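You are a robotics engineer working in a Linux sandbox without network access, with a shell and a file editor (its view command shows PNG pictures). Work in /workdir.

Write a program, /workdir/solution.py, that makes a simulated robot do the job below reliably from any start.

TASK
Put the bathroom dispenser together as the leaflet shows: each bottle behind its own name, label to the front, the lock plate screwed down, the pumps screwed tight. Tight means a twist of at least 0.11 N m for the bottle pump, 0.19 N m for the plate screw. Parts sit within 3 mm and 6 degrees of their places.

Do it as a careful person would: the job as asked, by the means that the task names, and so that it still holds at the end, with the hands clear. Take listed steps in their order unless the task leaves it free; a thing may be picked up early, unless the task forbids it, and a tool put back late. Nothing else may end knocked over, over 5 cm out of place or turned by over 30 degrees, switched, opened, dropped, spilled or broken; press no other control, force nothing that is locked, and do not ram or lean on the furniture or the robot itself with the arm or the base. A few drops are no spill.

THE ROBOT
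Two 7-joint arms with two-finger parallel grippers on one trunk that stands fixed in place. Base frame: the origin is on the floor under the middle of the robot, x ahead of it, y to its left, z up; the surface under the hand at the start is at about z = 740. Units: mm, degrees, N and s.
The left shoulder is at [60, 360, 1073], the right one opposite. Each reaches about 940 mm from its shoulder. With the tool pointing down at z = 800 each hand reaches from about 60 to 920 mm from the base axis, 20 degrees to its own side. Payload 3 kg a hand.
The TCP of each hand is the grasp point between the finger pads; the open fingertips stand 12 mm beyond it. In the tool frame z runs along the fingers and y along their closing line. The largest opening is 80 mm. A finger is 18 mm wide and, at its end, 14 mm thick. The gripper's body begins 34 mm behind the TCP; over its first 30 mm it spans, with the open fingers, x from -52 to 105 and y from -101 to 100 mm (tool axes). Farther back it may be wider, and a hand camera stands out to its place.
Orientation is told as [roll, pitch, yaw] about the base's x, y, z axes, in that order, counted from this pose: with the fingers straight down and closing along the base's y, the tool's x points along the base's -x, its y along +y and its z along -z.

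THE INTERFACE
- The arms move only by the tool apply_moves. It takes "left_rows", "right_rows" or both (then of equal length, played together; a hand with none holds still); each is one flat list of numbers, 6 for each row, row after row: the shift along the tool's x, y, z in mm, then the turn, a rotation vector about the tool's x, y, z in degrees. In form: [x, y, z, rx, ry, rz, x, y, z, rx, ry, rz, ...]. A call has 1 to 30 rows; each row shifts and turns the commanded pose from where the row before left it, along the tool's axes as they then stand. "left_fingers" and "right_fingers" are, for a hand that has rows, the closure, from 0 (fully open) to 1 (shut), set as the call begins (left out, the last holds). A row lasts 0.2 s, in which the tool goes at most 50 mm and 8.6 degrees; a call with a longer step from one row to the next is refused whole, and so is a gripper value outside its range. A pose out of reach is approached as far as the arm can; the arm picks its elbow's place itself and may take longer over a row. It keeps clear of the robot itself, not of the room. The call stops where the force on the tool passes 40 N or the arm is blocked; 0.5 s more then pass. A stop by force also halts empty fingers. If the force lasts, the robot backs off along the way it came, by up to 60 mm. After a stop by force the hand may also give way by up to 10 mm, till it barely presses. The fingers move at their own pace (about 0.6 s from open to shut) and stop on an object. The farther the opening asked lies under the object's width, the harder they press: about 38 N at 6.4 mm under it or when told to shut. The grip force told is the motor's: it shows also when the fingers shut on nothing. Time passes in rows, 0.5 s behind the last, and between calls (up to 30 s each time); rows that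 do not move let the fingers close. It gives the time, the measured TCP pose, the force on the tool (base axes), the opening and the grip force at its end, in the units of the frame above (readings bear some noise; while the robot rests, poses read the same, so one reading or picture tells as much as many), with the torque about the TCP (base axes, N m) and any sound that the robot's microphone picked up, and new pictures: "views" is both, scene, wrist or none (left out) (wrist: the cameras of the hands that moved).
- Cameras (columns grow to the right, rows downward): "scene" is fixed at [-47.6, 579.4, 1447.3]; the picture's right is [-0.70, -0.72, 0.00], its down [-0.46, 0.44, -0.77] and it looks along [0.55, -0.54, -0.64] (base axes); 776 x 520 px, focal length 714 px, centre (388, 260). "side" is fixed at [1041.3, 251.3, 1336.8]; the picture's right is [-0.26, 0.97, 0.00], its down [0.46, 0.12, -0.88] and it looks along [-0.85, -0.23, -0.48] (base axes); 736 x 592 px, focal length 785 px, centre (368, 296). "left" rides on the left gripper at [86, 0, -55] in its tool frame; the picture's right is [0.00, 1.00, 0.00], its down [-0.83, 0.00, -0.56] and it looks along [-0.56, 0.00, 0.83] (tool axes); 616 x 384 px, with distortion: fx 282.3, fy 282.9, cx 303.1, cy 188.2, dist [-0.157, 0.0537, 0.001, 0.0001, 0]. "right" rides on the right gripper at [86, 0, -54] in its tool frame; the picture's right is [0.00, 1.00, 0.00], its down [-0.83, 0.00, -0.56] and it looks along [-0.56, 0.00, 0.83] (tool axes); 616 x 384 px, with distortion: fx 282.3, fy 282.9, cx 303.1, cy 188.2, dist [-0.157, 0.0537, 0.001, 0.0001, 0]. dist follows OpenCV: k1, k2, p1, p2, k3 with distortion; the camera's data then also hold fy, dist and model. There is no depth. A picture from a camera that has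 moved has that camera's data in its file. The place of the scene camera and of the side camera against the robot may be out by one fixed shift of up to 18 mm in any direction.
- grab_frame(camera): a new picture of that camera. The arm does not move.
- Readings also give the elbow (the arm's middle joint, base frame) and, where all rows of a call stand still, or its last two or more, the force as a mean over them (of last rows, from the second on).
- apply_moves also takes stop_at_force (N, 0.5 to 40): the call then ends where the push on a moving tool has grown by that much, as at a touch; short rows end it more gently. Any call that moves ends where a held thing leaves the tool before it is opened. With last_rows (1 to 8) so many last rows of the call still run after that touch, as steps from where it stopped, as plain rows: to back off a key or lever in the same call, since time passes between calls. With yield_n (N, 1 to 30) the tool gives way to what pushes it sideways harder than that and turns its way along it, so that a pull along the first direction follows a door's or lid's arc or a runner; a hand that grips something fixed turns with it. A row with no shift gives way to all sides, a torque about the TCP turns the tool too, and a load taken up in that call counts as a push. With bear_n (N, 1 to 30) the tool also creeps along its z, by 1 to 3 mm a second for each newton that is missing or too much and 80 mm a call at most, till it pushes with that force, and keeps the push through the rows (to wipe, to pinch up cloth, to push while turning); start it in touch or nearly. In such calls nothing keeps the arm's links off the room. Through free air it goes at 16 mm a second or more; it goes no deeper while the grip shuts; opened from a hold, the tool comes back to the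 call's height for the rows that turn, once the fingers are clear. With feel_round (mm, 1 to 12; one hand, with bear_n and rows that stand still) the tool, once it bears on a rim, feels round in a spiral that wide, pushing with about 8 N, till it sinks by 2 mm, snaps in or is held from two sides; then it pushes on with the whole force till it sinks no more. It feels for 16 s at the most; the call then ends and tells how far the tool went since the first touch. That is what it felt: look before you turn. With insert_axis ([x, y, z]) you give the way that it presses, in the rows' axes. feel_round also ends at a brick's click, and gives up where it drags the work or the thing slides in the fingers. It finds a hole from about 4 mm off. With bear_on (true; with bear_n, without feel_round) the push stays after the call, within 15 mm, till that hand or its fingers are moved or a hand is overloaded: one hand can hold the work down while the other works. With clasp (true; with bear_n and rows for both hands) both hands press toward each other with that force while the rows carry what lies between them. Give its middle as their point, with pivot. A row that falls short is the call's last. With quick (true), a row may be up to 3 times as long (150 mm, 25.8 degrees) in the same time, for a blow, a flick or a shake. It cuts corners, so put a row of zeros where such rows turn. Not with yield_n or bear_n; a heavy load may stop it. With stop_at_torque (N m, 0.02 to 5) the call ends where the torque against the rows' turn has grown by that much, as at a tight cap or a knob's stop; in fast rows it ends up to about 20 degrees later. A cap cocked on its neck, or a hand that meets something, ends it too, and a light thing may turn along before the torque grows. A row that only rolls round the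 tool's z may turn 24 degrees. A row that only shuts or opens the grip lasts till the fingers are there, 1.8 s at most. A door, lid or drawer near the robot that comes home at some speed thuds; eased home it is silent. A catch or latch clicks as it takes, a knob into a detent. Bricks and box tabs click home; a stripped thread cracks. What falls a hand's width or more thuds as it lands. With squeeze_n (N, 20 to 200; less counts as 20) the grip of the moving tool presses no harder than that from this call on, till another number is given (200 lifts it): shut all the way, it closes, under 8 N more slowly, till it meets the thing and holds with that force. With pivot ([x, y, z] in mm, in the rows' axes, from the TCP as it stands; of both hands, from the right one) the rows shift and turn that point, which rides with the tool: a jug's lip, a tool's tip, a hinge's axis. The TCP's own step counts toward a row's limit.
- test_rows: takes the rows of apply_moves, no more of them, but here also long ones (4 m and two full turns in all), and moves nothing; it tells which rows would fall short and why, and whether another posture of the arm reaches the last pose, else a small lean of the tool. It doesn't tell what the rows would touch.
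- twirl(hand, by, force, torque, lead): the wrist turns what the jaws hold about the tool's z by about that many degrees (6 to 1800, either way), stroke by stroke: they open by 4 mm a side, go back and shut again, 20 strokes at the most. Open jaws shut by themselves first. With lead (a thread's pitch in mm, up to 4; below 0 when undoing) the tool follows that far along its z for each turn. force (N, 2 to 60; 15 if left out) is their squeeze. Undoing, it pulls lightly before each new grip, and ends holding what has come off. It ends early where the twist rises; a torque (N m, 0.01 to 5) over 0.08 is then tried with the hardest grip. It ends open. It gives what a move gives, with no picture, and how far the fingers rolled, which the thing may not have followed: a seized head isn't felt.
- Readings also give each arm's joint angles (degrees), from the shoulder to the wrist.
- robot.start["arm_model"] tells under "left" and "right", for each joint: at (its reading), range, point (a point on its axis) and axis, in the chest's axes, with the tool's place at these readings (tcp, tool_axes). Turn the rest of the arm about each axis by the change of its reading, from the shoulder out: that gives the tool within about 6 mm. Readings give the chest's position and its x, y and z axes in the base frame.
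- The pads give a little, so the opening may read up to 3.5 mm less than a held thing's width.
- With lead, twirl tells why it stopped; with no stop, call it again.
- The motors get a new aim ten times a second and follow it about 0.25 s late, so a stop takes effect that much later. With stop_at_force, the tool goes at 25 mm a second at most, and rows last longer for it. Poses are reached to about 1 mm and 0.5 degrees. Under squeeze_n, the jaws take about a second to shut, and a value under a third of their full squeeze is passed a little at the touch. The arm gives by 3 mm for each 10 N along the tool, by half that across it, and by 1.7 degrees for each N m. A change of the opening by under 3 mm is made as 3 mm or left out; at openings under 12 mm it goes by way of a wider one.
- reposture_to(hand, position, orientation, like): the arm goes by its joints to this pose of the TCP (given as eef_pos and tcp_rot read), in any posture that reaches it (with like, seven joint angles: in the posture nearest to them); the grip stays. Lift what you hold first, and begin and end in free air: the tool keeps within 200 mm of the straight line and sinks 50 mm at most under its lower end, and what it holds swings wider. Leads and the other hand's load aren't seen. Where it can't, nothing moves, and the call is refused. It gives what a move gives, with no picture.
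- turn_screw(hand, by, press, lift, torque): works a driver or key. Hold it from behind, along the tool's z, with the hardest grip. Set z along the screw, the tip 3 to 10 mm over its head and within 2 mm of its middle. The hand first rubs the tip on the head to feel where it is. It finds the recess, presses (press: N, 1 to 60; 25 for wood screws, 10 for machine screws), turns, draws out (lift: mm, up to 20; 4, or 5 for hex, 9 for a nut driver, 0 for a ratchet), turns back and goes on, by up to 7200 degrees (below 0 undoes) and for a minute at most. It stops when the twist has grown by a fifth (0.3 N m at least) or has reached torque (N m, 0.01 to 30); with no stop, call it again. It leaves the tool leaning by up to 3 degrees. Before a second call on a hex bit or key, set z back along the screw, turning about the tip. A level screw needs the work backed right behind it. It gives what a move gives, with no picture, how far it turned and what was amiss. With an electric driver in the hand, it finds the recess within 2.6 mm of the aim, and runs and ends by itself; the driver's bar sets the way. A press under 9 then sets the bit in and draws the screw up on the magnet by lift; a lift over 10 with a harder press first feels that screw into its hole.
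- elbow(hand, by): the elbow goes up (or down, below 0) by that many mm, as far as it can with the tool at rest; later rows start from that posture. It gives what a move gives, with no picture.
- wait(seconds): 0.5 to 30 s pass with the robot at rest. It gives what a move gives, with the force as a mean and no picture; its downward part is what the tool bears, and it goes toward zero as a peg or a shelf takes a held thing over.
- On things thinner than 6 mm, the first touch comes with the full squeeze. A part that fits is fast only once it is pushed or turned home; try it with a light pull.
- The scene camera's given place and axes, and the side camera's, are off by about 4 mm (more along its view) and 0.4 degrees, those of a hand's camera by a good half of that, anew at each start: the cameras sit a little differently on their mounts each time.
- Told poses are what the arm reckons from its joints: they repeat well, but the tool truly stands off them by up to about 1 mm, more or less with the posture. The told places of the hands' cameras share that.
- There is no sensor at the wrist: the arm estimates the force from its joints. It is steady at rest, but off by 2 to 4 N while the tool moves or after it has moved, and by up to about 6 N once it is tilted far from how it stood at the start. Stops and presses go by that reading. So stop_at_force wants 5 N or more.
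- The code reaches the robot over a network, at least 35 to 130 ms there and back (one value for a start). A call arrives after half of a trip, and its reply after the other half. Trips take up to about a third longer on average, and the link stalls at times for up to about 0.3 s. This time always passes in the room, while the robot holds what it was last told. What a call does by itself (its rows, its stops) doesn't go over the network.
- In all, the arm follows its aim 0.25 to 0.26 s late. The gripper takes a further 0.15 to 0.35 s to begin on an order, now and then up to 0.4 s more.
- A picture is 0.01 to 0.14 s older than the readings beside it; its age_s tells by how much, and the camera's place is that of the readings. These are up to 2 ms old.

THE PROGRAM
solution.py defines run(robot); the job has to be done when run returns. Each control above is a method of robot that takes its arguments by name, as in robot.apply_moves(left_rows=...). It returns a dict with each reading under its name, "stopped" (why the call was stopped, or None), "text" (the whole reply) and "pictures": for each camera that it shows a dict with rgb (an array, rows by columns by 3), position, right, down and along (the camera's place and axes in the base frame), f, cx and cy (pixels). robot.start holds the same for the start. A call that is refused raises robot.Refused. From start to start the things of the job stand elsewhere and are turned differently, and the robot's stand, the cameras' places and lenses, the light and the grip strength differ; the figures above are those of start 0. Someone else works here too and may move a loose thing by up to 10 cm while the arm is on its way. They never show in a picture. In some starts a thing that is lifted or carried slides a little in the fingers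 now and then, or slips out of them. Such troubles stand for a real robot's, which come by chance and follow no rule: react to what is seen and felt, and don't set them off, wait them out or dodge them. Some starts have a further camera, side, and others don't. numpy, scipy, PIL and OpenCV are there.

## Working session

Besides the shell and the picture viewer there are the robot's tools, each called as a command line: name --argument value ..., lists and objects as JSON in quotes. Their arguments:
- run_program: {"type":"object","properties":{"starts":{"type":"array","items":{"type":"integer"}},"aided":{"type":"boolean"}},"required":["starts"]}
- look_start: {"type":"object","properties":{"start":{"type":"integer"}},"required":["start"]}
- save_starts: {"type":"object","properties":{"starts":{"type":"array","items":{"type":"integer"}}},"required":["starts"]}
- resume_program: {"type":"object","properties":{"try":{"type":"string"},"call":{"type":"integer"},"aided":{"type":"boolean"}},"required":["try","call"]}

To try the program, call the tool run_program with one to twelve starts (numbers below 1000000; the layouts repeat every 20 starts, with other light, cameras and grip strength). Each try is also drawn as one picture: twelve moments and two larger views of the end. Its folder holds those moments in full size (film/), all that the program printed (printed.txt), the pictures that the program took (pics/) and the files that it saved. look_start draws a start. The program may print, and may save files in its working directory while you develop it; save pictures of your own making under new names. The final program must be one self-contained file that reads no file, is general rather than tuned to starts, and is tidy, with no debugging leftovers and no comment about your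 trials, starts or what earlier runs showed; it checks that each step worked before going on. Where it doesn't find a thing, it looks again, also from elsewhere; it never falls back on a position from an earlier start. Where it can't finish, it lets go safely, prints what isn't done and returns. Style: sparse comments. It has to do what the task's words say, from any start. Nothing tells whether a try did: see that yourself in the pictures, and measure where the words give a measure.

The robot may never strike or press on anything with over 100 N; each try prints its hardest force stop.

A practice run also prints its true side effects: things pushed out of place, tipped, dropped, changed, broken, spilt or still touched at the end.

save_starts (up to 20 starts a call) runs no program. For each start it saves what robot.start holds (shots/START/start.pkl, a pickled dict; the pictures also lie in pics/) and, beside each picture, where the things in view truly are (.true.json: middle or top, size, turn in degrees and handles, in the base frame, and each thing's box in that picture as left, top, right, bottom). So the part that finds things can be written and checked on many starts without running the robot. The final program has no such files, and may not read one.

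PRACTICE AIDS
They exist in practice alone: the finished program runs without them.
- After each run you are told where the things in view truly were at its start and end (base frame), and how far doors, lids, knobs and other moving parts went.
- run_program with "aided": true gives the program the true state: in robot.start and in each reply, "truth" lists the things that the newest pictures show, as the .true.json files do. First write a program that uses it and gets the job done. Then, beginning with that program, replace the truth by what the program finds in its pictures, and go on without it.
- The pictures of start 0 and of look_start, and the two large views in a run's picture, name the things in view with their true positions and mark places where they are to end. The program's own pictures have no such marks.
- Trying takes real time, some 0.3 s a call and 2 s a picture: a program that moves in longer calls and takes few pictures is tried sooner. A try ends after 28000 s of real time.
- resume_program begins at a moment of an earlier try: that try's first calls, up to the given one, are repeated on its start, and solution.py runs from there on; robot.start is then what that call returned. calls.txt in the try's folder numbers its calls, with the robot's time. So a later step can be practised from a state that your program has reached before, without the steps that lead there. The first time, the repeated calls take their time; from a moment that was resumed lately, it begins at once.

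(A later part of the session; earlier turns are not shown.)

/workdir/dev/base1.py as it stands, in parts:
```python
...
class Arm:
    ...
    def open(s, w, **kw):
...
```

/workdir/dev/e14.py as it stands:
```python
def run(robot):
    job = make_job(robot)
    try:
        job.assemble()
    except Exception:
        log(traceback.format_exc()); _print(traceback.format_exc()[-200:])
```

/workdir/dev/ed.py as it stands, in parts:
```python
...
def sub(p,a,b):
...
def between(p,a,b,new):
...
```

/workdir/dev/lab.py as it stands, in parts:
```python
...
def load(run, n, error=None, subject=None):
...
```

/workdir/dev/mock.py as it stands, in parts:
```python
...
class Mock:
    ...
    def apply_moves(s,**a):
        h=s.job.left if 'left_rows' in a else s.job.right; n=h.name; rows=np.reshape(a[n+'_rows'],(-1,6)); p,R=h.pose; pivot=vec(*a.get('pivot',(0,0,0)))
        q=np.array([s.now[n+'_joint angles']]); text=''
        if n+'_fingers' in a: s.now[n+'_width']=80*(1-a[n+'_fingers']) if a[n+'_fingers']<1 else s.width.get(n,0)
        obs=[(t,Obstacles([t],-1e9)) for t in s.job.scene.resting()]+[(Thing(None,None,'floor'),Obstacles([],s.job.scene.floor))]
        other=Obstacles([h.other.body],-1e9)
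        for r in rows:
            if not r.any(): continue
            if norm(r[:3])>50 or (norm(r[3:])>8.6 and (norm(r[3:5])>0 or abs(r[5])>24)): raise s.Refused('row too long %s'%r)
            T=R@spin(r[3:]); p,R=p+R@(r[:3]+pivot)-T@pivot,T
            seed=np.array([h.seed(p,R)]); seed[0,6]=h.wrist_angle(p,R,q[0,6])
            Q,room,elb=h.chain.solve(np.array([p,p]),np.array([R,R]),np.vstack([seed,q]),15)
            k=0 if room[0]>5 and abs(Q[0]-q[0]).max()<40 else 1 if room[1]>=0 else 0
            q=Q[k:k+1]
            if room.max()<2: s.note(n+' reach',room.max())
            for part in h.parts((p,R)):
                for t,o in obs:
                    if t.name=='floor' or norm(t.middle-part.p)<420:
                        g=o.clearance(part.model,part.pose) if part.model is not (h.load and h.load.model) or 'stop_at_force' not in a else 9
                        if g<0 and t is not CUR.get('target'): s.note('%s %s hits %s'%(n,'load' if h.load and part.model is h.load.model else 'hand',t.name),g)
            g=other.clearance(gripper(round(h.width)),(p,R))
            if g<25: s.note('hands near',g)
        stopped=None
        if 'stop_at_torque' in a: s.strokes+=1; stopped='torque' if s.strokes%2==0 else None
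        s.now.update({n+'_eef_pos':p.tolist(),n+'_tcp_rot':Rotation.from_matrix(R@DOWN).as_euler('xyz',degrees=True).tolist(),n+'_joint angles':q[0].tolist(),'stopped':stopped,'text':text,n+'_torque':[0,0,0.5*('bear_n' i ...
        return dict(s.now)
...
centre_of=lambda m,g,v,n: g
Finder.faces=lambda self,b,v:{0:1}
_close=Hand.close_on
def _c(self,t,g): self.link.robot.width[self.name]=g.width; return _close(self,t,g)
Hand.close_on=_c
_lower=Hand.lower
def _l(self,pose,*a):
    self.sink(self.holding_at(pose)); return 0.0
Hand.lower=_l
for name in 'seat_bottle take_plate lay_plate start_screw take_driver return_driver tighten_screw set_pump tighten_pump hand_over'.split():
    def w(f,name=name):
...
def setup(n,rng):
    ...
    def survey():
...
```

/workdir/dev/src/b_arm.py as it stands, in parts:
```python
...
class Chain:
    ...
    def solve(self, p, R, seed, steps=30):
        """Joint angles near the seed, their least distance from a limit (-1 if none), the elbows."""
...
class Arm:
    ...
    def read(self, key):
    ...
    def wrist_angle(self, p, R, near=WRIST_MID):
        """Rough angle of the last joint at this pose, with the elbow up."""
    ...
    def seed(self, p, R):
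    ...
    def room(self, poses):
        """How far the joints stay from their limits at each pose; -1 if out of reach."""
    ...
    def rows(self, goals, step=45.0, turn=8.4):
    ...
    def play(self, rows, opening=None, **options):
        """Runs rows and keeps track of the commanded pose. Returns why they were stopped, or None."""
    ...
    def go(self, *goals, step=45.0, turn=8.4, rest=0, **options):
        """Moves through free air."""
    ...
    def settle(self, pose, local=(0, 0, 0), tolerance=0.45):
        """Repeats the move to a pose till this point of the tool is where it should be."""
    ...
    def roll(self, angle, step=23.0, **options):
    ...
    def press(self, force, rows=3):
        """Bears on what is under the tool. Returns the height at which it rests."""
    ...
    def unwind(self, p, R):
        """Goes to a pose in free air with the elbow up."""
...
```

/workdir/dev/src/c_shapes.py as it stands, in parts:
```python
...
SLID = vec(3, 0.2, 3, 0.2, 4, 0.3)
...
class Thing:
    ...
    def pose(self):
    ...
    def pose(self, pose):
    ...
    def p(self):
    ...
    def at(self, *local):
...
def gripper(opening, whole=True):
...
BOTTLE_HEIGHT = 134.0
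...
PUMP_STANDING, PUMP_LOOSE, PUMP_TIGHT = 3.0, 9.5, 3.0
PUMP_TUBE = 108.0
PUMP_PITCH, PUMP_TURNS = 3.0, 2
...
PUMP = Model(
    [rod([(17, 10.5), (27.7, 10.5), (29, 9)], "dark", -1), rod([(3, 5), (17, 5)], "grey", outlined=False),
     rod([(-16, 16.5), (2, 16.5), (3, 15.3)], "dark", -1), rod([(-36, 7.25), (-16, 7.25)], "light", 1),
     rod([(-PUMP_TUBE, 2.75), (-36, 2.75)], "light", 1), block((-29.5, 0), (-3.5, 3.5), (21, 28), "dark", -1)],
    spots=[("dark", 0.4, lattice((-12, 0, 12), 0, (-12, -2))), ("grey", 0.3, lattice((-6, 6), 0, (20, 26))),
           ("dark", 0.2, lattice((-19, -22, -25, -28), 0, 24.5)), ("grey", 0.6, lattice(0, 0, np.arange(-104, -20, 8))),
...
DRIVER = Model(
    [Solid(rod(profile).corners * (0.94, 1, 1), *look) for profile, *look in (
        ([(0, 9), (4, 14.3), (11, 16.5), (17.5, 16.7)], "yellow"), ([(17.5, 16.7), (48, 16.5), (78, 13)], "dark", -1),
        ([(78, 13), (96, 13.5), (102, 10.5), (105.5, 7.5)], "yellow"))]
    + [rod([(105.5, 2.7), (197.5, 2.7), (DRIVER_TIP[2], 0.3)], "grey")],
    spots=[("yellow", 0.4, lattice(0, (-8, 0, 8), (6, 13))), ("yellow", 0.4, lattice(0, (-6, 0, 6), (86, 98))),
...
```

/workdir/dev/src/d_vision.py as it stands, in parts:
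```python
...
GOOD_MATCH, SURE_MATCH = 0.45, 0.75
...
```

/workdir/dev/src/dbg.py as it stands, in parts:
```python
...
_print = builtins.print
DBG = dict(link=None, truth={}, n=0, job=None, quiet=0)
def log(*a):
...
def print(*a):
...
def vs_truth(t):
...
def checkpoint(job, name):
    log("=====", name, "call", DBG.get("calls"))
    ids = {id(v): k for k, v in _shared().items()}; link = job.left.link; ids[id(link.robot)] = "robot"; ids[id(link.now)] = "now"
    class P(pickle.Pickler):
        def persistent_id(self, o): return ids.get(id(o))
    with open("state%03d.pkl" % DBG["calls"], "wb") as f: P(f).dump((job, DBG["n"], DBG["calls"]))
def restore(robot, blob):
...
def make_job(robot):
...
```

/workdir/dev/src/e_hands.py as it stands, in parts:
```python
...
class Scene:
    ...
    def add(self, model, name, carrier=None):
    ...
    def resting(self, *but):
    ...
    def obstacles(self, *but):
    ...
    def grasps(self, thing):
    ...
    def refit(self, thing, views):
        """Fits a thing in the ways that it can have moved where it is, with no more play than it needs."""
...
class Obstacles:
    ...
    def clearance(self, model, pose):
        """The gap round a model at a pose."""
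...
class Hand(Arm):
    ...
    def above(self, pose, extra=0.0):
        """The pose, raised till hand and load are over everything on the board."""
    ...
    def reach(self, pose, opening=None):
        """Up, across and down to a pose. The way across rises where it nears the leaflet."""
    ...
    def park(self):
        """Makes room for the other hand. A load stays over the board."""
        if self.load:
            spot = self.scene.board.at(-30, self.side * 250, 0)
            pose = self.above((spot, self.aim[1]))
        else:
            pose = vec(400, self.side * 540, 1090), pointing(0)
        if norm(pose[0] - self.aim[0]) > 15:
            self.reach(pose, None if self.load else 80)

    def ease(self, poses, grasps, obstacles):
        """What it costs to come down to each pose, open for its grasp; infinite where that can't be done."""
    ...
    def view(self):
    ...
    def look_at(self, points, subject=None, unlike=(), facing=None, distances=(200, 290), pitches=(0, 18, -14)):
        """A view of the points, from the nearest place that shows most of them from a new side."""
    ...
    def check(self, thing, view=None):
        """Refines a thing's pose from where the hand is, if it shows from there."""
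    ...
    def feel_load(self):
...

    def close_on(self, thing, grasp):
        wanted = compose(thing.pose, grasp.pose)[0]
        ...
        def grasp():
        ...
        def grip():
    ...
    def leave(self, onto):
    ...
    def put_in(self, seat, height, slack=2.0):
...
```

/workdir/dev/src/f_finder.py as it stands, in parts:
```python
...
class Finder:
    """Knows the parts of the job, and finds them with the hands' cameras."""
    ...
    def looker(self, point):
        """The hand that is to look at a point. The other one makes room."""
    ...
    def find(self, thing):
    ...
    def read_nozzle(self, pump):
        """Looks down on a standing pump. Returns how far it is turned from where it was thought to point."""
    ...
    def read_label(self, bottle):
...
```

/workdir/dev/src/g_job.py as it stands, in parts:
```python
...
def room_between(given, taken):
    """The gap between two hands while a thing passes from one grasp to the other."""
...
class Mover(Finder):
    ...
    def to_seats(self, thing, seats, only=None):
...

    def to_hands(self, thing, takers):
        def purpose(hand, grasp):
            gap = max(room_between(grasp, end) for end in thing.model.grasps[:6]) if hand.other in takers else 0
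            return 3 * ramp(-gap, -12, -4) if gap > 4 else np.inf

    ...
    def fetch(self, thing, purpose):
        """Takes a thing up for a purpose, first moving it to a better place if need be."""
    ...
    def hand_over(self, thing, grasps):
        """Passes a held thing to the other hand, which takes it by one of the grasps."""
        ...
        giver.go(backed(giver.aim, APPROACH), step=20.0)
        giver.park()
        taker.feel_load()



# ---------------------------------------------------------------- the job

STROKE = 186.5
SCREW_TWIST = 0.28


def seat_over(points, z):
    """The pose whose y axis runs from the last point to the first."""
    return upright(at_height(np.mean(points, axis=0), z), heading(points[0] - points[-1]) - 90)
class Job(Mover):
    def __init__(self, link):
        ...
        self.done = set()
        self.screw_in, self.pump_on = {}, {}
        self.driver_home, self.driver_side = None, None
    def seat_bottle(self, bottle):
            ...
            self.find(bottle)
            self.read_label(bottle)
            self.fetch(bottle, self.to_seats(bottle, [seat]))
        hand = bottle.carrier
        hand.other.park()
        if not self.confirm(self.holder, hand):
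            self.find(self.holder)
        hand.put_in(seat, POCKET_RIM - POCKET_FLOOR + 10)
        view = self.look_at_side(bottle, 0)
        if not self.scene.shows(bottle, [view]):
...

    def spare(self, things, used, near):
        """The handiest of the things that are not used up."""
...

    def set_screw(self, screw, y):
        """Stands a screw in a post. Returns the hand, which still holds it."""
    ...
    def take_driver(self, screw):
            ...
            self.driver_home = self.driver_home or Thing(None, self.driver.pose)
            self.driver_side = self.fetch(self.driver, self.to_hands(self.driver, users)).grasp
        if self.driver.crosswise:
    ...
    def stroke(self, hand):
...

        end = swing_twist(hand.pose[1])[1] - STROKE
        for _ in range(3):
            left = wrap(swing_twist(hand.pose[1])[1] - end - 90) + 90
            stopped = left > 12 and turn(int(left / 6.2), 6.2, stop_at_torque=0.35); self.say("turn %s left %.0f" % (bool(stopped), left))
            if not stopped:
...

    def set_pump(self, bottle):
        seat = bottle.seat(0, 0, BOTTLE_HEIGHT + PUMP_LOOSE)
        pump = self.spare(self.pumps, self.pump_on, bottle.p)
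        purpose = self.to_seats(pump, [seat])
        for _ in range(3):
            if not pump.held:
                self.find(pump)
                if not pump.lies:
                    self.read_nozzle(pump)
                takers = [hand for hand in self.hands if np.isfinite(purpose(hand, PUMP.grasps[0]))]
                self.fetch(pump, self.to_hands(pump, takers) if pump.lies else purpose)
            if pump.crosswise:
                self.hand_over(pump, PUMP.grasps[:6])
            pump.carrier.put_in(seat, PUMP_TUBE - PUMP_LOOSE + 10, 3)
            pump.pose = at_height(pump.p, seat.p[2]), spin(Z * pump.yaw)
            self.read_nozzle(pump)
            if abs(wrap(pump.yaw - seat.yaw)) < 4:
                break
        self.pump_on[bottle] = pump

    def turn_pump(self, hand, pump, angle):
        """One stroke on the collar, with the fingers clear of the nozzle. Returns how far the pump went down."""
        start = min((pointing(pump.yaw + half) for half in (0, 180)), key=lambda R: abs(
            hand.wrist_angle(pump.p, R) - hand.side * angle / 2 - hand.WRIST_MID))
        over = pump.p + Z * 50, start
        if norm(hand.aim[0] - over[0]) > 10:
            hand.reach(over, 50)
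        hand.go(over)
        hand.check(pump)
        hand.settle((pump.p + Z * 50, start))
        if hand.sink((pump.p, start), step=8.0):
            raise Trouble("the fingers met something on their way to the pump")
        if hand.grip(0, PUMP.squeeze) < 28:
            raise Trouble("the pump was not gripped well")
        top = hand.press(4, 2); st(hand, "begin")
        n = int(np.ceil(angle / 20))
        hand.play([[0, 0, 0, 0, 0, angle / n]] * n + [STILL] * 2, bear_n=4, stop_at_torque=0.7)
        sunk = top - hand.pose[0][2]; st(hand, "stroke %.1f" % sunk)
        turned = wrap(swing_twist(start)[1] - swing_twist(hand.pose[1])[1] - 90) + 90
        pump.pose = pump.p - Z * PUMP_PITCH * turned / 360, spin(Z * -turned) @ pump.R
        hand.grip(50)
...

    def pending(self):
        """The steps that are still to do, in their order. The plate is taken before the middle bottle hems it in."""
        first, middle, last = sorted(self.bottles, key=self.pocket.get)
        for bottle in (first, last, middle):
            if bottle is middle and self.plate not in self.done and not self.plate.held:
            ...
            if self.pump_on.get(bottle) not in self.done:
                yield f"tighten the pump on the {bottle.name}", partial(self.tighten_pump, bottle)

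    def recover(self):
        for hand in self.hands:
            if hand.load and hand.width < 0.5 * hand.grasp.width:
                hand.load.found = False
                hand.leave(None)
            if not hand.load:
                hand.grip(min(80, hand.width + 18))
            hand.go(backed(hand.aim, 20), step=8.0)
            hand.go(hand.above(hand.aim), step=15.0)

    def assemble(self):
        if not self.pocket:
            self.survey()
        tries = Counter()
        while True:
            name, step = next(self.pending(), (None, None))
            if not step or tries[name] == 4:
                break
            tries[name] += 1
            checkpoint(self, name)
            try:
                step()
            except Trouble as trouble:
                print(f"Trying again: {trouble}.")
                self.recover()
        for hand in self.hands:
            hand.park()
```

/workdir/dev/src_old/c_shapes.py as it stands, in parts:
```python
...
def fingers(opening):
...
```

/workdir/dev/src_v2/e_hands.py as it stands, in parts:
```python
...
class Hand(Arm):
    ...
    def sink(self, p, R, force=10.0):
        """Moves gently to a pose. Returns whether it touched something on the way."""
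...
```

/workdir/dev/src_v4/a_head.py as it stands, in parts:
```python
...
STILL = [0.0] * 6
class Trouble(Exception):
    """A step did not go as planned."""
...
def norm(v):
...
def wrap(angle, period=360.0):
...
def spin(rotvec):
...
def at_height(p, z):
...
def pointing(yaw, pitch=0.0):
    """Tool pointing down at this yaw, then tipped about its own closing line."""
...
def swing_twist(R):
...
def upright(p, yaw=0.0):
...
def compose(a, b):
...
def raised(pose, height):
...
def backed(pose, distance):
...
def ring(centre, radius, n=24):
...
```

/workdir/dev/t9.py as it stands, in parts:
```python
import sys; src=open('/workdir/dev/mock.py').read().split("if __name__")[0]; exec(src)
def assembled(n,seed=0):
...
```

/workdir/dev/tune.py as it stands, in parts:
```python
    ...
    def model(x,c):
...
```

```bash
cd /workdir; cat > /tmp/p4.py <<'EOF'
exec(open('/workdir/dev/ed.py').read())
between('g_job.py', "    def set_pump(self, bottle):", "    def pending(self):", '''    def set_pump(self, bottle):
        """Stands a pump in a bottle. It will be tight after whole turns, so its nozzle has to point to the front now."""
        seat = bottle.seat(0, 0, BOTTLE_HEIGHT + PUMP_LOOSE, yaw=wrap(self.holder.yaw - bottle.yaw))
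        pump = self.spare(self.pumps, self.pump_on, bottle.p)
        if not pump.held:
            self.find(pump)
            if not pump.lies:
                self.read_nozzle(pump)
        for _ in range(3):
            self.take_upright(pump, seat).put_in(seat, PUMP_TUBE - PUMP_LOOSE + 10, 3)
            pump.pose = upright(at_height(pump.p, seat.p[2]), pump.yaw)
            self.read_nozzle(pump)
            if abs(wrap(pump.yaw - self.holder.yaw)) < 3.5:
                break
        self.pump_on[bottle], self.to_turn[pump] = pump, 360 * PUMP_TURNS

    def turn_pump(self, hand, pump):
        """One stroke on the collar. At the thread's end it goes on a little, and returns the twist felt there."""
        angle, last = np.clip(self.to_turn[pump], 20, 180), self.to_turn[pump] < 190
        start = min((pointing(pump.yaw + half) for half in (0, 180)),
                    key=lambda R: abs(hand.wrist_angle(pump.p, R) - hand.side * angle / 2 - hand.WRIST_MID))
        over = pump.p + Z * 50, start
        if norm(hand.aim[0] - over[0]) > 10:
            hand.reach(over, 50)
        hand.go(over)
        hand.check(pump)
        hand.settle((pump.p + Z * 50, start))
        if hand.sink((pump.p, start), step=8.0):
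            raise Trouble("the fingers met something on their way to the pump")
        if hand.grip(0, PUMP.squeeze) < 28:
            raise Trouble("the pump was not gripped well")
        top, twists = hand.press(4, 2), [0]
        hand.roll(angle, 20, bear_n=4, stop_at_torque=0.8)
        for _ in range(4 * last):
            hand.play([[0, 0, 0, 0, 0, 4], STILL], bear_n=4)
            twists.append(hand.read("torque")[2])
        sunk, turned = top - hand.pose[0][2], turn_since(start, hand.pose[1]); log("@ stroke", sunk, turned, twists)
        self.to_turn[pump] -= turned
        pump.pose = pump.p - Z * PUMP_PITCH * turned / 360, spin(Z * -turned) @ pump.R
        hand.grip(50)
        hand.go((pump.p + Z * 50, hand.aim[1]), step=20.0)
        if turned > 150 and sunk < 0.2 * PUMP_PITCH:
            self.to_turn[pump] += turned
            raise Trouble("the pump does not go down its thread")
        return np.mean(twists[-3:])

    def tighten_pump(self, bottle):
        """It is tight when the wrist feels the twist and the nozzle stays behind the fingers."""
        pump = self.pump_on[bottle]
        hand = min(self.hands, key=lambda hand: norm(bottle.p - hand.shoulder) + 0.3 * norm(bottle.p - hand.aim[0]))
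        hand.other.park()
        for _ in range(12):
            twist = self.turn_pump(hand, pump)
            if self.to_turn[pump] < 0:
                lag = self.read_nozzle(pump); log("@ lag", lag, twist, vs_truth(pump))
                if lag > 7 and twist > PUMP_TWIST:
                    return self.done.add(pump)
        raise Trouble("the pump does not get tight")

''')
sub('g_job.py', "SCREW_TWIST = 0.28\n", '''SCREW_TWIST, PUMP_TWIST = 0.28, 0.17


def turn_since(before, after):
    """How far the tool has turned clockwise, seen from above."""
    return wrap(swing_twist(before)[1] - swing_twist(after)[1] - 90) + 90
''')
sub('g_job.py', '''        end = swing_twist(hand.pose[1])[1] - STROKE
        for _ in range(3):
            left = wrap(swing_twist(hand.pose[1])[1] - end - 90) + 90
''', '''        start = hand.pose[1]
        for _ in range(3):
            left = STROKE - turn_since(start, hand.pose[1])
''')
sub('g_job.py', "self.screw_in, self.pump_on = {}, {}", "self.screw_in, self.pump_on, self.to_turn = {}, {}, {}")
sub('g_job.py', '''        giver.park()
        taker.feel_load()

''', '''        giver.park()
        taker.feel_load()

    def take_upright(self, thing, seat):
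        """Gets a thing into a hand that can stand it on a seat. One that lies goes by way of the other hand."""
        purpose = self.to_seats(thing, [seat])
        fitting = {hand: [grasp for grasp in thing.model.grasps[:6] if np.isfinite(purpose(hand, grasp))] for hand in self.hands}
        if not thing.held:
            self.fetch(thing, self.to_hands(thing, fitting) if thing.lies else purpose)
        if thing.crosswise:
            self.hand_over(thing, fitting[thing.carrier.other])
        return thing.carrier
''')
sub('g_job.py', '''    def to_hands(self, thing, takers):
        def purpose(hand, grasp):
            gap = max(room_between(grasp, end) for end in thing.model.grasps[:6]) if hand.other in takers else 0
''', '''    def to_hands(self, thing, wanted):
        def purpose(hand, grasp):
            gap = max((room_between(grasp, end) for end in wanted.get(hand.other, ())), default=0)
''')
sub('g_job.py', "self.to_hands(self.driver, users)", "self.to_hands(self.driver, dict.fromkeys(users, DRIVER.grasps))")
sub('g_job.py', '''            self.read_label(bottle)
            self.fetch(bottle, self.to_seats(bottle, [seat]))
        hand = bottle.carrier
''', '''            if not bottle.lies:
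                self.read_label(bottle)
        hand = self.take_upright(bottle, seat)
''')
between('g_job.py', "    def recover(self):", None, '''    def recover(self):
        """Brings both hands into free air, and takes stock of what they hold and of the holder."""
        for hand in sorted(self.hands, key=lambda hand: bool(hand.load)):
            hand.retreat()
        for hand in self.hands:
            if hand.load:
                hand.find_load()
        self.find(self.holder)

    def assemble(self):
        tries, shaken = Counter(), False
        while True:
            name, step = next(self.pending(), (None, None))
            tries[name] += 1
            if not step or tries[name] > TRIES:
                return
            checkpoint(self, name)
            try:
                if shaken:
                    self.recover()
                shaken = False
                step()
            except Trouble as trouble:
                print(f"Could not {name}: {trouble}.")
                shaken = True
''')
sub('g_job.py', '''        first, middle, last = sorted(self.bottles, key=self.pocket.get)
''', '''        if not self.pocket:
            yield "find the parts", self.survey
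        first, middle, last = sorted(self.bottles, key=lambda bottle: self.pocket.get(bottle, 0))
''')
sub('g_job.py', '''        self.find(self.holder)

    def assemble''', '''        if self.pocket:
            self.find(self.holder)

    def assemble''')
sub('g_job.py', "STROKE = 186.5\n", "TRIES = 6\nSTROKE = 186.5\n")
sub('g_job.py', '''                yield f"tighten the pump on the {bottle.name}", partial(self.tighten_pump, bottle)
''', '''                yield f"tighten the pump on the {bottle.name}", partial(self.tighten_pump, bottle)
        if self.board not in self.done:
            yield "clear the hands", self.clear

    def clear(self):
        for hand in self.hands:
            hand.park()
        self.done.add(self.board)
''')
sub('e_hands.py', '''    def close_on(self, thing, grasp):''', '''    def find_load(self):
        """Finds the load again where it has slid in the fingers."""
        thing, views = self.load, [self.view()]
        (p, R), best = thing.local, (self.scene.refit(thing, views), thing.local)
        for x, z, tilt in itertools.product((0, -6, 6), (0, -6, 6, 12), (0, -8, 8, -16, 16, -26, 26)):
            if best[0] < SURE_MATCH:
                thing.local = spin(Y * tilt) @ p + (x, 0, z), spin(Y * tilt) @ R
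                match = fit(thing, views, self.scene.resting(), SLID, self.pose[1])
                best = (match, thing.local) if match > best[0] + 0.05 else best
        thing.match, thing.local = best

    def retreat(self):
        """Leaves whatever it was at, into free air, in the usual posture."""
        self.play([STILL] * 3)
        if self.load and self.width < 0.5 * self.grasp.width:
            self.load.found = False
            self.leave(None)
        elif not self.load:
            self.grip(min(80, self.width + 18))
            meeting = self.other.load and norm(self.other.pose[0] - self.pose[0]) < 220
            self.play(self.rows([backed(self.aim, 100 if meeting else 20)], 8.0))
        self.play(self.rows([self.above(self.aim, 30)], 15.0))
        if abs(self.read("joint angles")[2] - self.seed(*self.aim)[2]) > 60:
            self.unwind(*self.above(self.aim, 100))

    def close_on(self, thing, grasp):''')
sub('dbg.py', 'with open("state%03d.pkl" % DBG["calls"], "wb") as f: P(f).dump((job, DBG["n"], DBG["calls"]))', 'with open("state%03d.pkl" % DBG.get("calls", 0), "wb") as f: P(f).dump((job, DBG["n"], DBG.get("calls", 0)))')
EOF
python3 /tmp/p4.py; python3 - <<'EOF'
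s=open('/workdir/dev/mock.py').read()
s=s.replace("Finder.faces=lambda self,b,v:{0:1}","""Finder.faces=lambda self,b,v:{0:1}
def fit(t,*a,**k): t.match=1; return 1
Job.say=lambda *a:None
def _rn(self,pump):
    hand,views=self.looker(pump.p),[]
    for _ in range(2): views.append(hand.look_at(ring(pump.at(0, 0, 25), 28), pump, views, distances=(180,), pitches=(12, 5)))
    return 20
Finder.read_nozzle=_rn
Job.gauge_bit=lambda *a:None""")
s=s.replace("stopped='torque' if s.strokes%2==0 else None","stopped='torque' if s.strokes%2==0 and 'pivot' in a else None")
s=s.replace("            q=Q[k:k+1]\n","            q=Q[k:k+1]\n            if 'bear_n' in a and 'pivot' not in a: p=p-Z*r[5]/120\n")
open('/workdir/dev/mock.py','w').write(s)
EOF
(python3 dev/mock.py 2 1 > /tmp/m1.txt 2>&1 &  python3 dev/mock.py 3 6 > /tmp/m2.txt 2>&1; wait); cut -c1-400 /tmp/m1.txt /tmp/m2.txt
```

```text
Could not put a pump on the shower gel bottle: no hand can get at the pump.
Could not put a pump on the shower gel bottle: no hand can get at the pump.
Could not put a pump on the shower gel bottle: no hand can get at the pump.
Could not put a pump on the shower gel bottle: no hand can get at the pump.
Could not put a pump on the shower gel bottle: no hand can get at the pump.
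Could not put a pump on the shower gel bottle: no hand can get at the pump.
L2 (378, -100) 24s lotion:r0.4 shampo:r0.7 lock p:r0.0 shower:l1.6 screw:r1.6 screw:l1.8 screwd:l3.6 pump:r0.4
     seat_bottle: right reach -1; start_screw: right load hits stands -0; start_screw: left load hits stands -0; hand_over: hands near 10; set_pump: right load hits stands -6
L1 (428, -100) 26s lotion:r1.6 shampo:r0.7 lock p:r0.0 shower:l0.4 screw:r1.6 screw:l1.6 screwd:r3.5 pump:r0.0 pump:r4.5 pump:r1.1
     start_screw: right load hits stands -0; start_screw: left load hits stands -0; hand_over: hands near 19; set_pump: right load hits stands -6
L3 (378, -50) 26s lotion:r0.6 shampo:r0.9 lock p:r0.0 shower:l0.2 screw:r1.8 screw:r2.3 screwd:l3.4 pump:r0.3 pump:l1.1 pump:r3.0
     seat_bottle: right reach 1; start_screw: right load hits stands -0; hand_over: hands near 10; set_pump: right load hits stands -6; set_pump: left load hits stands -6
L6 (478, 50) 28s lotion:l0.1 shampo:l1.0 lock p:r0.4 shower:l0.0 screw:l1.9 screw:l2.2 screwd:r2.5 pump:r0.0 pump:r0.2 pump:r0.4
     start_screw: left load hits stands -0; hand_over: hands near 19; set_pump: right load hits stands -6
```

```bash
cd /workdir; cat > dev/t16.py <<'EOF'
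import sys; a=sys.argv; sys.argv=a[:1]
exec(open('/workdir/dev/mock.py').read())
m,job=setup(2,np.random.default_rng(0)); job.survey(); h=job.right
print(np.degrees(h.chain.low),np.degrees(h.chain.high))
for pump in job.pumps[:2]:
    print(pump.p)
    for yaw in (0,180,20,-20,45,-45,90,-90,135,-135):
        out=[]
        for lean in (0,15,25,35,-15,-25):
            R=spin(Y*lean)@pointing(yaw); poses=[(at_height(pump.p,z),R) for z in (863,1030,1060)]
            out.append(h.room(poses).round().astype(int))
        print(yaw,*out)
p,R=job.pumps[0].p,pointing(0); print(h.chain.solve(p[None],R[None],np.array([h.seed(p,R)])))
EOF
python3 dev/t16.py; grep -h -B3 -A1 "out of reach, appr" runs/*/log.txt | cut -c1-260 | grep ">>" | sort | uniq | head
```

```text
[-164.  -99. -164.    6. -164.  -33. -209.] [164.  99. 164. 174. 164. 179. 119.]
[ 308. -305.  863.]
0 [-1  4  7] [ 2 13 16] [ 8 19 22] [15 24 27] [-1 -1 -1] [-1 -1 -1]
180 [-1  4  7] [ 2 13 16] [ 8 19 22] [15 24 27] [-1 -1 -1] [-1 -1 -1]
20 [-1  4  7] [ 2 13 16] [ 8 19 22] [15 24 27] [-1 -1 -1] [-1 -1 -1]
-20 [-1  4  7] [ 2 13 16] [ 8 19 22] [15 24 27] [-1 -1 -1] [-1 -1 -1]
45 [-1  4  7] [ 2 13 16] [ 8 19 22] [15 24 27] [-1 -1 -1] [-1 -1 -1]
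-45 [-1  4  7] [ 2 13 16] [ 8 19 22] [15 24 27] [-1 -1 -1] [-1 -1 -1]
90 [-1  4  7] [ 2 13 16] [ 8 19 22] [15 24 27] [-1 -1 -1] [-1 -1 -1]
-90 [-1  4  7] [ 2 13 16] [ 8 19 21] [15 22 22] [-1 -1 -1] [-1 -1 -1]
135 [-1  4  7] [ 2 13 16] [ 8 19 22] [15 24 27] [-1 -1 -1] [-1 -1 -1]
-135 [-1  0  0] [-1  0  0] [-1 -1 -1] [-1 -1 -1] [-1 -1 -1] [-1 -1 -1]
[ 348. -395.  863.]
0 [-1  8 12] [ 8 18 21] [15 24 27] [22 30 33] [-1 -1  2] [-1 -1 -1]
180 [-1  8 12] [ 8 18 21] [15 24 24] [22 25 25] [-1 -1  2] [-1 -1 -1]
20 [-1  8 12] [ 8 18 21] [15 24 27] [22 30 33] [-1 -1  2] [-1 -1 -1]
-20 [-1  8 12] [ 8 18 21] [15 24 27] [22 30 33] [-1 -1  2] [-1 -1 -1]
45 [-1  8 12] [ 8 18 21] [15 24 27] [22 30 33] [-1 -1  2] [-1 -1 -1]
-45 [-1  8 12] [ 8 18 21] [15 24 27] [22 30 33] [-1 -1  2] [-1 -1 -1]
90 [-1  8 12] [ 8 18 21] [15 24 27] [22 30 33] [-1 -1  2] [-1 -1 -1]
-90 [-1  8 12] [ 8 18 21] [15 24 27] [22 30 33] [-1 -1  2] [-1 -1 -1]
135 [-1  8 12] [ 8 18 21] [15 24 27] [22 30 33] [-1 -1  2] [-1 -1 -1]
-135 [-1  0  0] [-1 -1 -1] [-1 -1 -1] [-1 -1 -1] [-1 -1  0] [-1 -1 -1]
(array([[ 12.52, -27.53,   0.04, 174.  ,   0.04,  24.48,  12.52]]), array([-1.]), array([[ -11.05, -375.86, 1391.46]]))
   8    >> right hand out of reach, approached as far as the arm can: row 5 (row 5: the arm would meet the robot's body; short by 19.0 mm and
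  18    >> right hand out of reach, approached as far as the arm can: row 4 (row 4: joint 4, 7 at its end (1 is at the shoulder); short by 28
  48    >> right hand out of reach, approached as far as the arm can: row 4 (row 4: joint 2, 4 at its end (1 is at the shoulder); short by 11
  60    >> right hand out of reach, approached as far as the arm can: row 3 (row 3: the arm would meet the robot's body; short by 12.0 mm and
  70    >> right hand out of reach, approached as far as the arm can: row 3 (row 3: the arm would meet the robot's body; short by 30.0 mm and
  79    >> right hand out of reach, approached as far as the arm can: row 3 (row 3: the arm would meet the robot's body; short by 29.0 mm and
  90    >> right hand out of reach, approached as far as the arm can: row 3 (row 3: joint 2, 4 at its end (1 is at the shoulder); short by 21
 100    >> right hand out of reach, approached as far as the arm can: row 3 (row 3: the arm would meet the robot's body; short by 27.0 mm and
 132    >> right hand out of reach, approached as far as the arm can: row 19 (row 19: the arm would meet the other arm; short by 29.0 mm and 
 977    >> right hand out of reach, approached as far as the arm can: row 1 (row 1: the arm is stretched; short by 4.0 mm and 2.0 degrees)
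```

```bash
cd /workdir; cat > dev/t16.py <<'EOF'
import sys; a=sys.argv; sys.argv=a[:1]
exec(open('/workdir/dev/mock.py').read())
m,job=setup(2,np.random.default_rng(0)); TRIES=1; job.assemble(); h=job.right
b=job.bottles[1]; seat=b.seat(0,0,BOTTLE_HEIGHT+PUMP_LOOSE)
for pump in job.pumps[:2]:
    obs=job.scene.obstacles(pump); print(pump.p,pump.yaw)
    for g in PUMP.grasps:
        P,S=compose(pump.pose,g.pose),compose(seat.pose,g.pose)
        print('  ',h.room([P,S]).round(),[round(obs.clearance(gripper(50),raised(q,k))) for q in (P,S) for k in (4,15,35,70)],h.ease([P,S],[g,g],obs),job.left.ease([P,S],[g,g],obs))
EOF
python3 dev/t16.py
```

```text
Could not put a pump on the shower gel bottle: no hand can get at the pump.
[ 308. -305.  863.] 0.0
   [-1. 33.] [10, 13, 26, 30, 12, 13, 19, 30] [inf  0.] [ inf 0.37]
   [-1. 33.] [10, 13, 26, 30, 12, 13, 19, 30] [inf  0.] [ inf 0.37]
   [-1. 33.] [9, 13, 26, 30, 10, 11, 16, 30] [inf  0.] [ inf 0.37]
   [-1. 33.] [9, 13, 26, 30, 10, 11, 16, 30] [inf  0.] [ inf 0.37]
   [-1. 33.] [13, 13, 26, 30, 10, 11, 16, 30] [inf  0.] [ inf 0.37]
   [-1. 33.] [13, 13, 26, 30, 10, 11, 16, 30] [inf  0.] [ inf 0.37]
   [ 2. 43.] [4, 12, 22, 30, 12, 13, 19, 30] [inf  0.] [ inf 0.37]
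   [ 2. 43.] [4, 12, 22, 30, 12, 13, 19, 30] [inf  0.] [ inf 0.37]
   [ 8. 50.] [-1, 7, 19, 30, 12, 13, 19, 27] [inf  0.] [ inf 0.37]
   [ 8. 50.] [-1, 7, 19, 30, 12, 13, 19, 27] [inf  0.] [ inf 0.37]
[ 348. -395.  863.] 0.0
   [-1. 33.] [13, 13, 26, 30, 12, 13, 19, 30] [inf  0.] [ inf 0.37]
   [-1. 33.] [13, 13, 26, 30, 12, 13, 19, 30] [inf  0.] [ inf 0.37]
   [-1. 33.] [9, 13, 26, 30, 10, 11, 16, 30] [inf  0.] [ inf 0.37]
   [-1. 33.] [9, 13, 26, 30, 10, 11, 16, 30] [inf  0.] [ inf 0.37]
   [-1. 33.] [13, 13, 26, 30, 10, 11, 16, 30] [inf  0.] [ inf 0.37]
   [-1. 33.] [13, 13, 26, 30, 10, 11, 16, 30] [inf  0.] [ inf 0.37]
   [ 8. 43.] [13, 13, 22, 30, 12, 13, 19, 30] [0.99 0.  ] [ inf 0.37]
   [ 8. 43.] [13, 13, 22, 30, 12, 13, 19, 30] [0.99 0.  ] [ inf 0.37]
   [15. 50.] [13, 13, 19, 30, 12, 13, 19, 27] [0.3 0. ] [ inf 0.37]
   [15. 50.] [13, 13, 19, 30, 12, 13, 19, 27] [0.3 0. ] [ inf 0.37]
```

```bash
cd /workdir; cat > /tmp/p5.py <<'EOF'
exec(open('/workdir/dev/ed.py').read())
between('g_job.py', "    def spare(self, things, used, near):", "    def set_screw(self, screw, y):", '''    def spare(self, things, used, place):
        """The handiest of the things that are not used up."""
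        def handiness(thing):
            plan = thing.found and not thing.held and self.plan(thing, lambda hand, grasp: 0)
            away = norm((thing.p - place)[:2])
            return not thing.held, not thing.found, away > 10, not plan, thing.lies, away + 50 * (plan.cost if plan else 0)

        return min((thing for thing in things if thing not in used.values()), key=handiness)

''')
sub('e_hands.py', "spot = self.scene.board.at(-30, self.side * 250, 0)", "spot = np.maximum(self.scene.board.at(-30, self.side * 250, 0), (420, -np.inf, 0))")
open('/workdir/dev/e14.py','w').write('''def run(robot):
    job = make_job(robot)
    try:
        job.assemble()
    except Exception:
        log(traceback.format_exc()); _print(traceback.format_exc()[-200:])
    left = [name for name, _ in job.pending()]
    if left: print("Not done:", left[0], len(left))
''')
EOF
python3 /tmp/p5.py; (python3 dev/mock.py 2 16 > /tmp/m1.txt 2>&1 &  python3 dev/mock.py 3 5 > /tmp/m2.txt 2>&1; wait); cut -c1-400 /tmp/m1.txt /tmp/m2.txt; dev/mk.sh dev/src/dbg.py dev/e14.py
```

```text
L2 (378, -100) 30s lotion:r0.4 shampo:r0.7 lock p:r0.0 shower:l1.6 screw:r1.6 screw:l1.8 screwd:l3.6 pump:r0.4 pump:r2.9 pump:r4.1
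     start_screw: right load hits stands -0; start_screw: left load hits stands -0; hand_over: hands near 10; set_pump: right load hits stands -6
L16 (478, -50) 31s lotion:l0.4 shampo:l0.7 lock p:r0.0 shower:l0.2 screw:r1.8 screw:l1.6 screwd:r2.5 pump:r0.0 pump:r0.7 pump:r0.3
     start_screw: right load hits stands -0; start_screw: left load hits stands -0; hand_over: hands near 19; set_pump: right load hits stands -6
L3 (378, -50) 31s lotion:r0.6 shampo:r0.9 lock p:r0.0 shower:l0.2 screw:r1.8 screw:r2.3 screwd:l3.4 pump:r0.3 pump:l1.1 pump:r3.0
     start_screw: right load hits stands -0; hand_over: hands near 10; set_pump: right load hits stands -6; set_pump: left load hits stands -6
L5 (478, 0) 33s lotion:l0.3 shampo:l1.2 lock p:r0.0 shower:l0.0 screw:r2.0 screw:l1.8 screwd:r2.5 pump:r0.0 pump:r0.4 pump:r0.4
     start_screw: right load hits stands -0; start_screw: left load hits stands -0; hand_over: hands near 19; set_pump: right load hits stands -6
2015 solution.py
```

run_program --starts '[41,42,43,45,46,56]' --aided true

```text
start 41: the program ran to its end; ended at 1289 s after 618 calls; force stops 1, the hardest at 40 N; side effects: none; picture: runs/034_start41/film.png
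truly, at the start (base frame, mm): shampoo dispenser bottle middle [353.0, 200.0, 817.0], turned -90.0 degrees; shower gel dispenser bottle middle [498.0, 190.0, 817.0], turned -90.0 degrees; lotion dispenser bottle middle [431.0, 123.0, 817.0], turned 102.0 degrees; lock plate middle [408.0, -100.0, 764.0], turned -90.0 degrees; bottle pump middle [351.0, -305.0, 823.0], turned -90.0 degrees; bottle pump middle [391.0, -395.0, 823.0], turned -90.0 degrees; bottle pump middle [481.0, -325.0, 823.0], turned -90.0 degrees; plate screw middle [328.0, 45.0, 762.0], turned -90.0 degrees; plate screw middle [328.0, -15.0, 762.0], turned -90.0 degrees; dispenser leaflet middle [685.0, -100.0, 873.0], turned -90.0 degrees; dispenser holder middle [513.0, -100.0, 811.0], turned -90.0 degrees; dispenser job board middle [428.0, -100.0, 800.0], turned -90.0 degrees; cross screwdriver middle [328.0, -160.0, 765.0], turned -90.0 degrees
truly, at the end (base frame, mm): shampoo dispenser bottle middle [513.0, -26.0, 829.0], turned -92.0 degrees; shower gel dispenser bottle middle [512.0, -96.0, 829.0], turned -92.0 degrees; lotion dispenser bottle middle [512.0, -166.0, 829.0], turned -91.0 degrees; lock plate middle [513.0, -97.0, 875.0], turned -91.0 degrees; bottle pump middle [506.0, -26.0, 860.0], turned -91.0 degrees; bottle pump middle [506.0, -95.0, 860.0], turned -94.0 degrees; bottle pump middle [505.0, -166.0, 860.0], turned -91.0 degrees; plate screw middle [514.0, 26.0, 873.0], turned 102.0 degrees; plate screw middle [511.0, -218.0, 873.0], turned 109.0 degrees

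start 42: the program ran to its end; ended at 285 s after 172 calls; force stops 0; side effects: none; picture: runs/034_start42/film.png
truly, at the start (base frame, mm): shampoo dispenser bottle middle [303.0, 200.0, 817.0], turned -90.0 degrees; shower gel dispenser bottle middle [434.0, 210.0, 817.0], turned 135.0 degrees; lotion dispenser bottle middle [355.0, 97.0, 817.0], turned -70.0 degrees; lock plate middle [358.0, -100.0, 764.0], turned -90.0 degrees; bottle pump middle [301.0, -305.0, 823.0], turned -90.0 degrees; bottle pump middle [341.0, -395.0, 823.0], turned -90.0 degrees; bottle pump middle [431.0, -325.0, 823.0], turned -90.0 degrees; plate screw middle [278.0, 45.0, 762.0], turned -90.0 degrees; plate screw middle [278.0, -15.0, 762.0], turned -90.0 degrees; dispenser leaflet middle [635.0, -100.0, 873.0], turned -90.0 degrees; dispenser holder middle [463.0, -100.0, 811.0], turned -90.0 degrees; dispenser job board middle [378.0, -100.0, 800.0], turned -90.0 degrees; cross screwdriver middle [278.0, -160.0, 765.0], turned -90.0 degrees
truly, at the end (base frame, mm): shampoo dispenser bottle middle [463.0, -30.0, 829.0], turned -90.0 degrees; shower gel dispenser bottle middle [463.0, -100.0, 829.0], turned -90.0 degrees; lotion dispenser bottle middle [463.0, -170.0, 829.0], turned -90.0 degrees; lock plate middle [438.0, -236.0, 896.0], turned -92.0 degrees; bottle pump middle [301.0, -305.0, 823.0], turned -90.0 degrees; bottle pump middle [341.0, -395.0, 823.0], turned -90.0 degrees; bottle pump middle [433.0, -325.0, 824.0], turned -90.0 degrees; plate screw middle [278.0, 45.0, 762.0], turned -90.0 degrees; plate screw middle [278.0, -15.0, 762.0], turned -90.0 degrees; dispenser holder middle [463.0, -100.0, 811.0], turned -90.0 degrees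; dispenser job board middle [378.0, -100.0, 800.0], turned -90.0 degrees; dispenser leaflet middle [635.0, -100.0, 873.0], turned -90.0 degrees; cross screwdriver middle [278.0, -160.0, 765.0], turned -90.0 degrees
Could not lay the lock plate: the right arm was stopped: stopped in row 5 (right hand): the held thing left the tool; the commanded pose is now the measured one.
~~~~~~~~~~~~~~~~~^^
  File "solution.py", line 1593, in measure_tops
    hand = self.plate.carrier.other
           ^^^^^^^^^^^^^^^^^^^^^^^^
AttributeError: 'NoneType' object has no attribute 'other'

Not done: take the lock plate 13

start 43: the program ran to its end; ended at 1489 s after 735 calls; force stops 0; side effects: none; picture: runs/034_start43/film.png
truly, at the start (base frame, mm): shampoo dispenser bottle middle [294.0, 212.0, 817.0], turned -6.0 degrees; shower gel dispenser bottle middle [454.0, 183.0, 817.0], turned -35.0 degrees; lotion dispenser bottle middle [368.0, 155.0, 817.0], turned -90.0 degrees; lock plate middle [358.0, -50.0, 764.0], turned -90.0 degrees; bottle pump middle [301.0, -255.0, 823.0], turned -90.0 degrees; bottle pump middle [341.0, -345.0, 823.0], turned -90.0 degrees; bottle pump middle [431.0, -275.0, 823.0], turned -90.0 degrees; plate screw middle [278.0, 95.0, 762.0], turned -90.0 degrees; plate screw middle [278.0, 35.0, 762.0], turned -90.0 degrees; dispenser leaflet middle [640.0, -47.0, 873.0], turned -90.0 degrees; dispenser holder middle [463.0, -50.0, 811.0], turned -90.0 degrees; dispenser job board middle [378.0, -50.0, 800.0], turned -90.0 degrees
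truly, at the end (base frame, mm): shampoo dispenser bottle middle [464.0, 20.0, 829.0], turned -92.0 degrees; shower gel dispenser bottle middle [463.0, -50.0, 829.0], turned -92.0 degrees; lotion dispenser bottle middle [463.0, -120.0, 829.0], turned -92.0 degrees; lock plate middle [464.0, -49.0, 875.0], turned -91.0 degrees; bottle pump middle [457.0, 21.0, 860.0], turned -91.0 degrees; bottle pump middle [457.0, -49.0, 860.0], turned -95.0 degrees; bottle pump middle [456.0, -119.0, 860.0], turned -91.0 degrees; plate screw middle [465.0, 72.0, 873.0], turned 100.0 degrees; plate screw middle [462.0, -172.0, 873.0], turned 112.0 degrees
Could not put the screwdriver back: the screwdriver is not where it was.
Could not put a pump on the shower gel bottle: the pump was not found.

start 45: the program ran to its end; ended at 1390 s after 708 calls; force stops 0; side effects: none; picture: runs/034_start45/film.png
truly, at the start (base frame, mm): shampoo dispenser bottle middle [386.0, 278.0, 817.0], turned -65.0 degrees; shower gel dispenser bottle middle [548.0, 290.0, 817.0], turned -90.0 degrees; lotion dispenser bottle middle [468.0, 205.0, 817.0], turned -90.0 degrees; lock plate middle [458.0, 0.0, 764.0], turned -90.0 degrees; bottle pump middle [401.0, -205.0, 823.0], turned -90.0 degrees; bottle pump middle [441.0, -295.0, 823.0], turned -90.0 degrees; bottle pump middle [531.0, -225.0, 823.0], turned -90.0 degrees; plate screw middle [378.0, 145.0, 762.0], turned -90.0 degrees; plate screw middle [378.0, 85.0, 762.0], turned -90.0 degrees; dispenser leaflet middle [738.0, 17.0, 873.0], turned -91.0 degrees; dispenser holder middle [563.0, 0.0, 811.0], turned -90.0 degrees; dispenser job board middle [478.0, 0.0, 800.0], turned -90.0 degrees; cross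 screwdriver middle [378.0, -60.0, 765.0], turned -90.0 degrees
truly, at the end (base frame, mm): shampoo dispenser bottle middle [561.0, 72.0, 829.0], turned -91.0 degrees; shower gel dispenser bottle middle [561.0, 2.0, 829.0], turned -90.0 degrees; lotion dispenser bottle middle [561.0, -68.0, 829.0], turned -90.0 degrees; lock plate middle [562.0, 3.0, 875.0], turned -90.0 degrees; bottle pump middle [554.0, 2.0, 860.0], turned -89.0 degrees; bottle pump middle [554.0, 72.0, 860.0], turned -90.0 degrees; bottle pump middle [555.0, -68.0, 860.0], turned -89.0 degrees; plate screw middle [560.0, 124.0, 873.0], turned 66.0 degrees; plate screw middle [561.0, -120.0, 873.0], turned 101.0 degrees
Could not seat the shampoo bottle: the left arm was stopped: stopped in row 3 (left hand): the held thing left the tool; the commanded pose is now the measured one.

start 46: the program ran to its end; ended at 188 s after 131 calls; force stops 0; side effects: none; picture: runs/034_start46/film.png
truly, at the start (base frame, mm): shampoo dispenser bottle middle [403.0, 350.0, 817.0], turned -90.0 degrees; shower gel dispenser bottle middle [548.0, 340.0, 817.0], turned -90.0 degrees; lotion dispenser bottle middle [468.0, 255.0, 817.0], turned -90.0 degrees; lock plate middle [458.0, 50.0, 764.0], turned -90.0 degrees; bottle pump middle [401.0, -155.0, 823.0], turned -90.0 degrees; bottle pump middle [441.0, -245.0, 823.0], turned -90.0 degrees; bottle pump middle [531.0, -175.0, 823.0], turned -90.0 degrees; plate screw middle [378.0, 195.0, 762.0], turned -90.0 degrees; plate screw middle [378.0, 135.0, 762.0], turned -90.0 degrees; dispenser leaflet middle [732.0, 8.0, 873.0], turned -90.0 degrees; dispenser holder middle [563.0, 50.0, 811.0], turned -90.0 degrees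; dispenser job board middle [478.0, 50.0, 800.0], turned -90.0 degrees; cross screwdriver middle [378.0, -10.0, 765.0], turned -90.0 degrees
truly, at the end (base frame, mm): shampoo dispenser bottle middle [403.0, 350.0, 817.0], turned -90.0 degrees; shower gel dispenser bottle middle [548.0, 340.0, 817.0], turned -90.0 degrees; lotion dispenser bottle middle [561.0, 256.0, 775.0], turned -89.0 degrees; lock plate middle [458.0, 50.0, 764.0], turned -90.0 degrees; bottle pump middle [401.0, -155.0, 823.0], turned -90.0 degrees; bottle pump middle [441.0, -245.0, 823.0], turned -90.0 degrees; bottle pump middle [531.0, -175.0, 823.0], turned -90.0 degrees; plate screw middle [378.0, 195.0, 762.0], turned -90.0 degrees; plate screw middle [378.0, 135.0, 762.0], turned -90.0 degrees; dispenser holder middle [563.0, 50.0, 811.0], turned -90.0 degrees; dispenser job board middle [478.0, 50.0, 800.0], turned -90.0 degrees; dispenser leaflet middle [732.0, 8.0, 873.0], turned -90.0 degrees; cross screwdriver middle [378.0, -10.0, 765.0], turned -90.0 degrees
Could not seat the lotion bottle: the left arm was stopped: stopped in row 5 (left hand): the held thing left the tool; the commanded pose is now the measured one.
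Could not seat the lotion bottle: no hand can get at the lotion bottle.
Could not seat the lotion bottle: no hand can get at the lotion bottle.
Could not seat the lotion bottle: no hand can get at the lotion bottle.
Could not seat the lotion bottle: no hand can get at the lotion bottle.
Could not seat the lotion bottle: no hand can get at the lotion bottle.
Not done: seat the lotion bottle 16

start 56: the program ran to its end; ended at 1503 s after 741 calls; force stops 0; side effects: none; picture: runs/034_start56/film.png
truly, at the start (base frame, mm): shampoo dispenser bottle middle [403.0, 250.0, 817.0], turned -90.0 degrees; shower gel dispenser bottle middle [559.0, 247.0, 817.0], turned 52.0 degrees; lotion dispenser bottle middle [468.0, 155.0, 817.0], turned -90.0 degrees; lock plate middle [458.0, -50.0, 764.0], turned -90.0 degrees; bottle pump middle [401.0, -255.0, 823.0], turned -90.0 degrees; bottle pump middle [441.0, -345.0, 823.0], turned -90.0 degrees; bottle pump middle [531.0, -275.0, 823.0], turned -90.0 degrees; plate screw middle [378.0, 95.0, 762.0], turned -90.0 degrees; plate screw middle [378.0, 35.0, 762.0], turned -90.0 degrees; dispenser leaflet middle [736.0, -50.0, 873.0], turned -91.0 degrees; dispenser holder middle [563.0, -50.0, 811.0], turned -90.0 degrees; dispenser job board middle [478.0, -50.0, 800.0], turned -90.0 degrees; cross screwdriver middle [378.0, -110.0, 765.0], turned -90.0 degrees
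truly, at the end (base frame, mm): shampoo dispenser bottle middle [558.0, 13.0, 829.0], turned -91.0 degrees; shower gel dispenser bottle middle [558.0, -57.0, 829.0], turned -91.0 degrees; lotion dispenser bottle middle [558.0, -127.0, 829.0], turned -91.0 degrees; lock plate middle [558.0, -56.0, 875.0], turned -90.0 degrees; bottle pump middle [551.0, -56.0, 860.0], turned -92.0 degrees; bottle pump middle [551.0, 13.0, 860.0], turned -91.0 degrees; bottle pump middle [551.0, -126.0, 860.0], turned -92.0 degrees; plate screw middle [558.0, -179.0, 873.0], turned 117.0 degrees; plate screw middle [558.0, 65.0, 873.0], turned 112.0 degrees
Could not put in the right screw: the right arm was stopped: stopped in row 3 (right hand): the held thing left the tool; the commanded pose is now the measured one.
Could not put in the right screw: the screw stays 1 mm above its place.
Could not put in the right screw: the screw stays 2 mm above its place.
Could not tighten the right screw: the right arm was stopped: stopped in row 5 (right hand): the held thing left the tool; the commanded pose is now the measured one.
```

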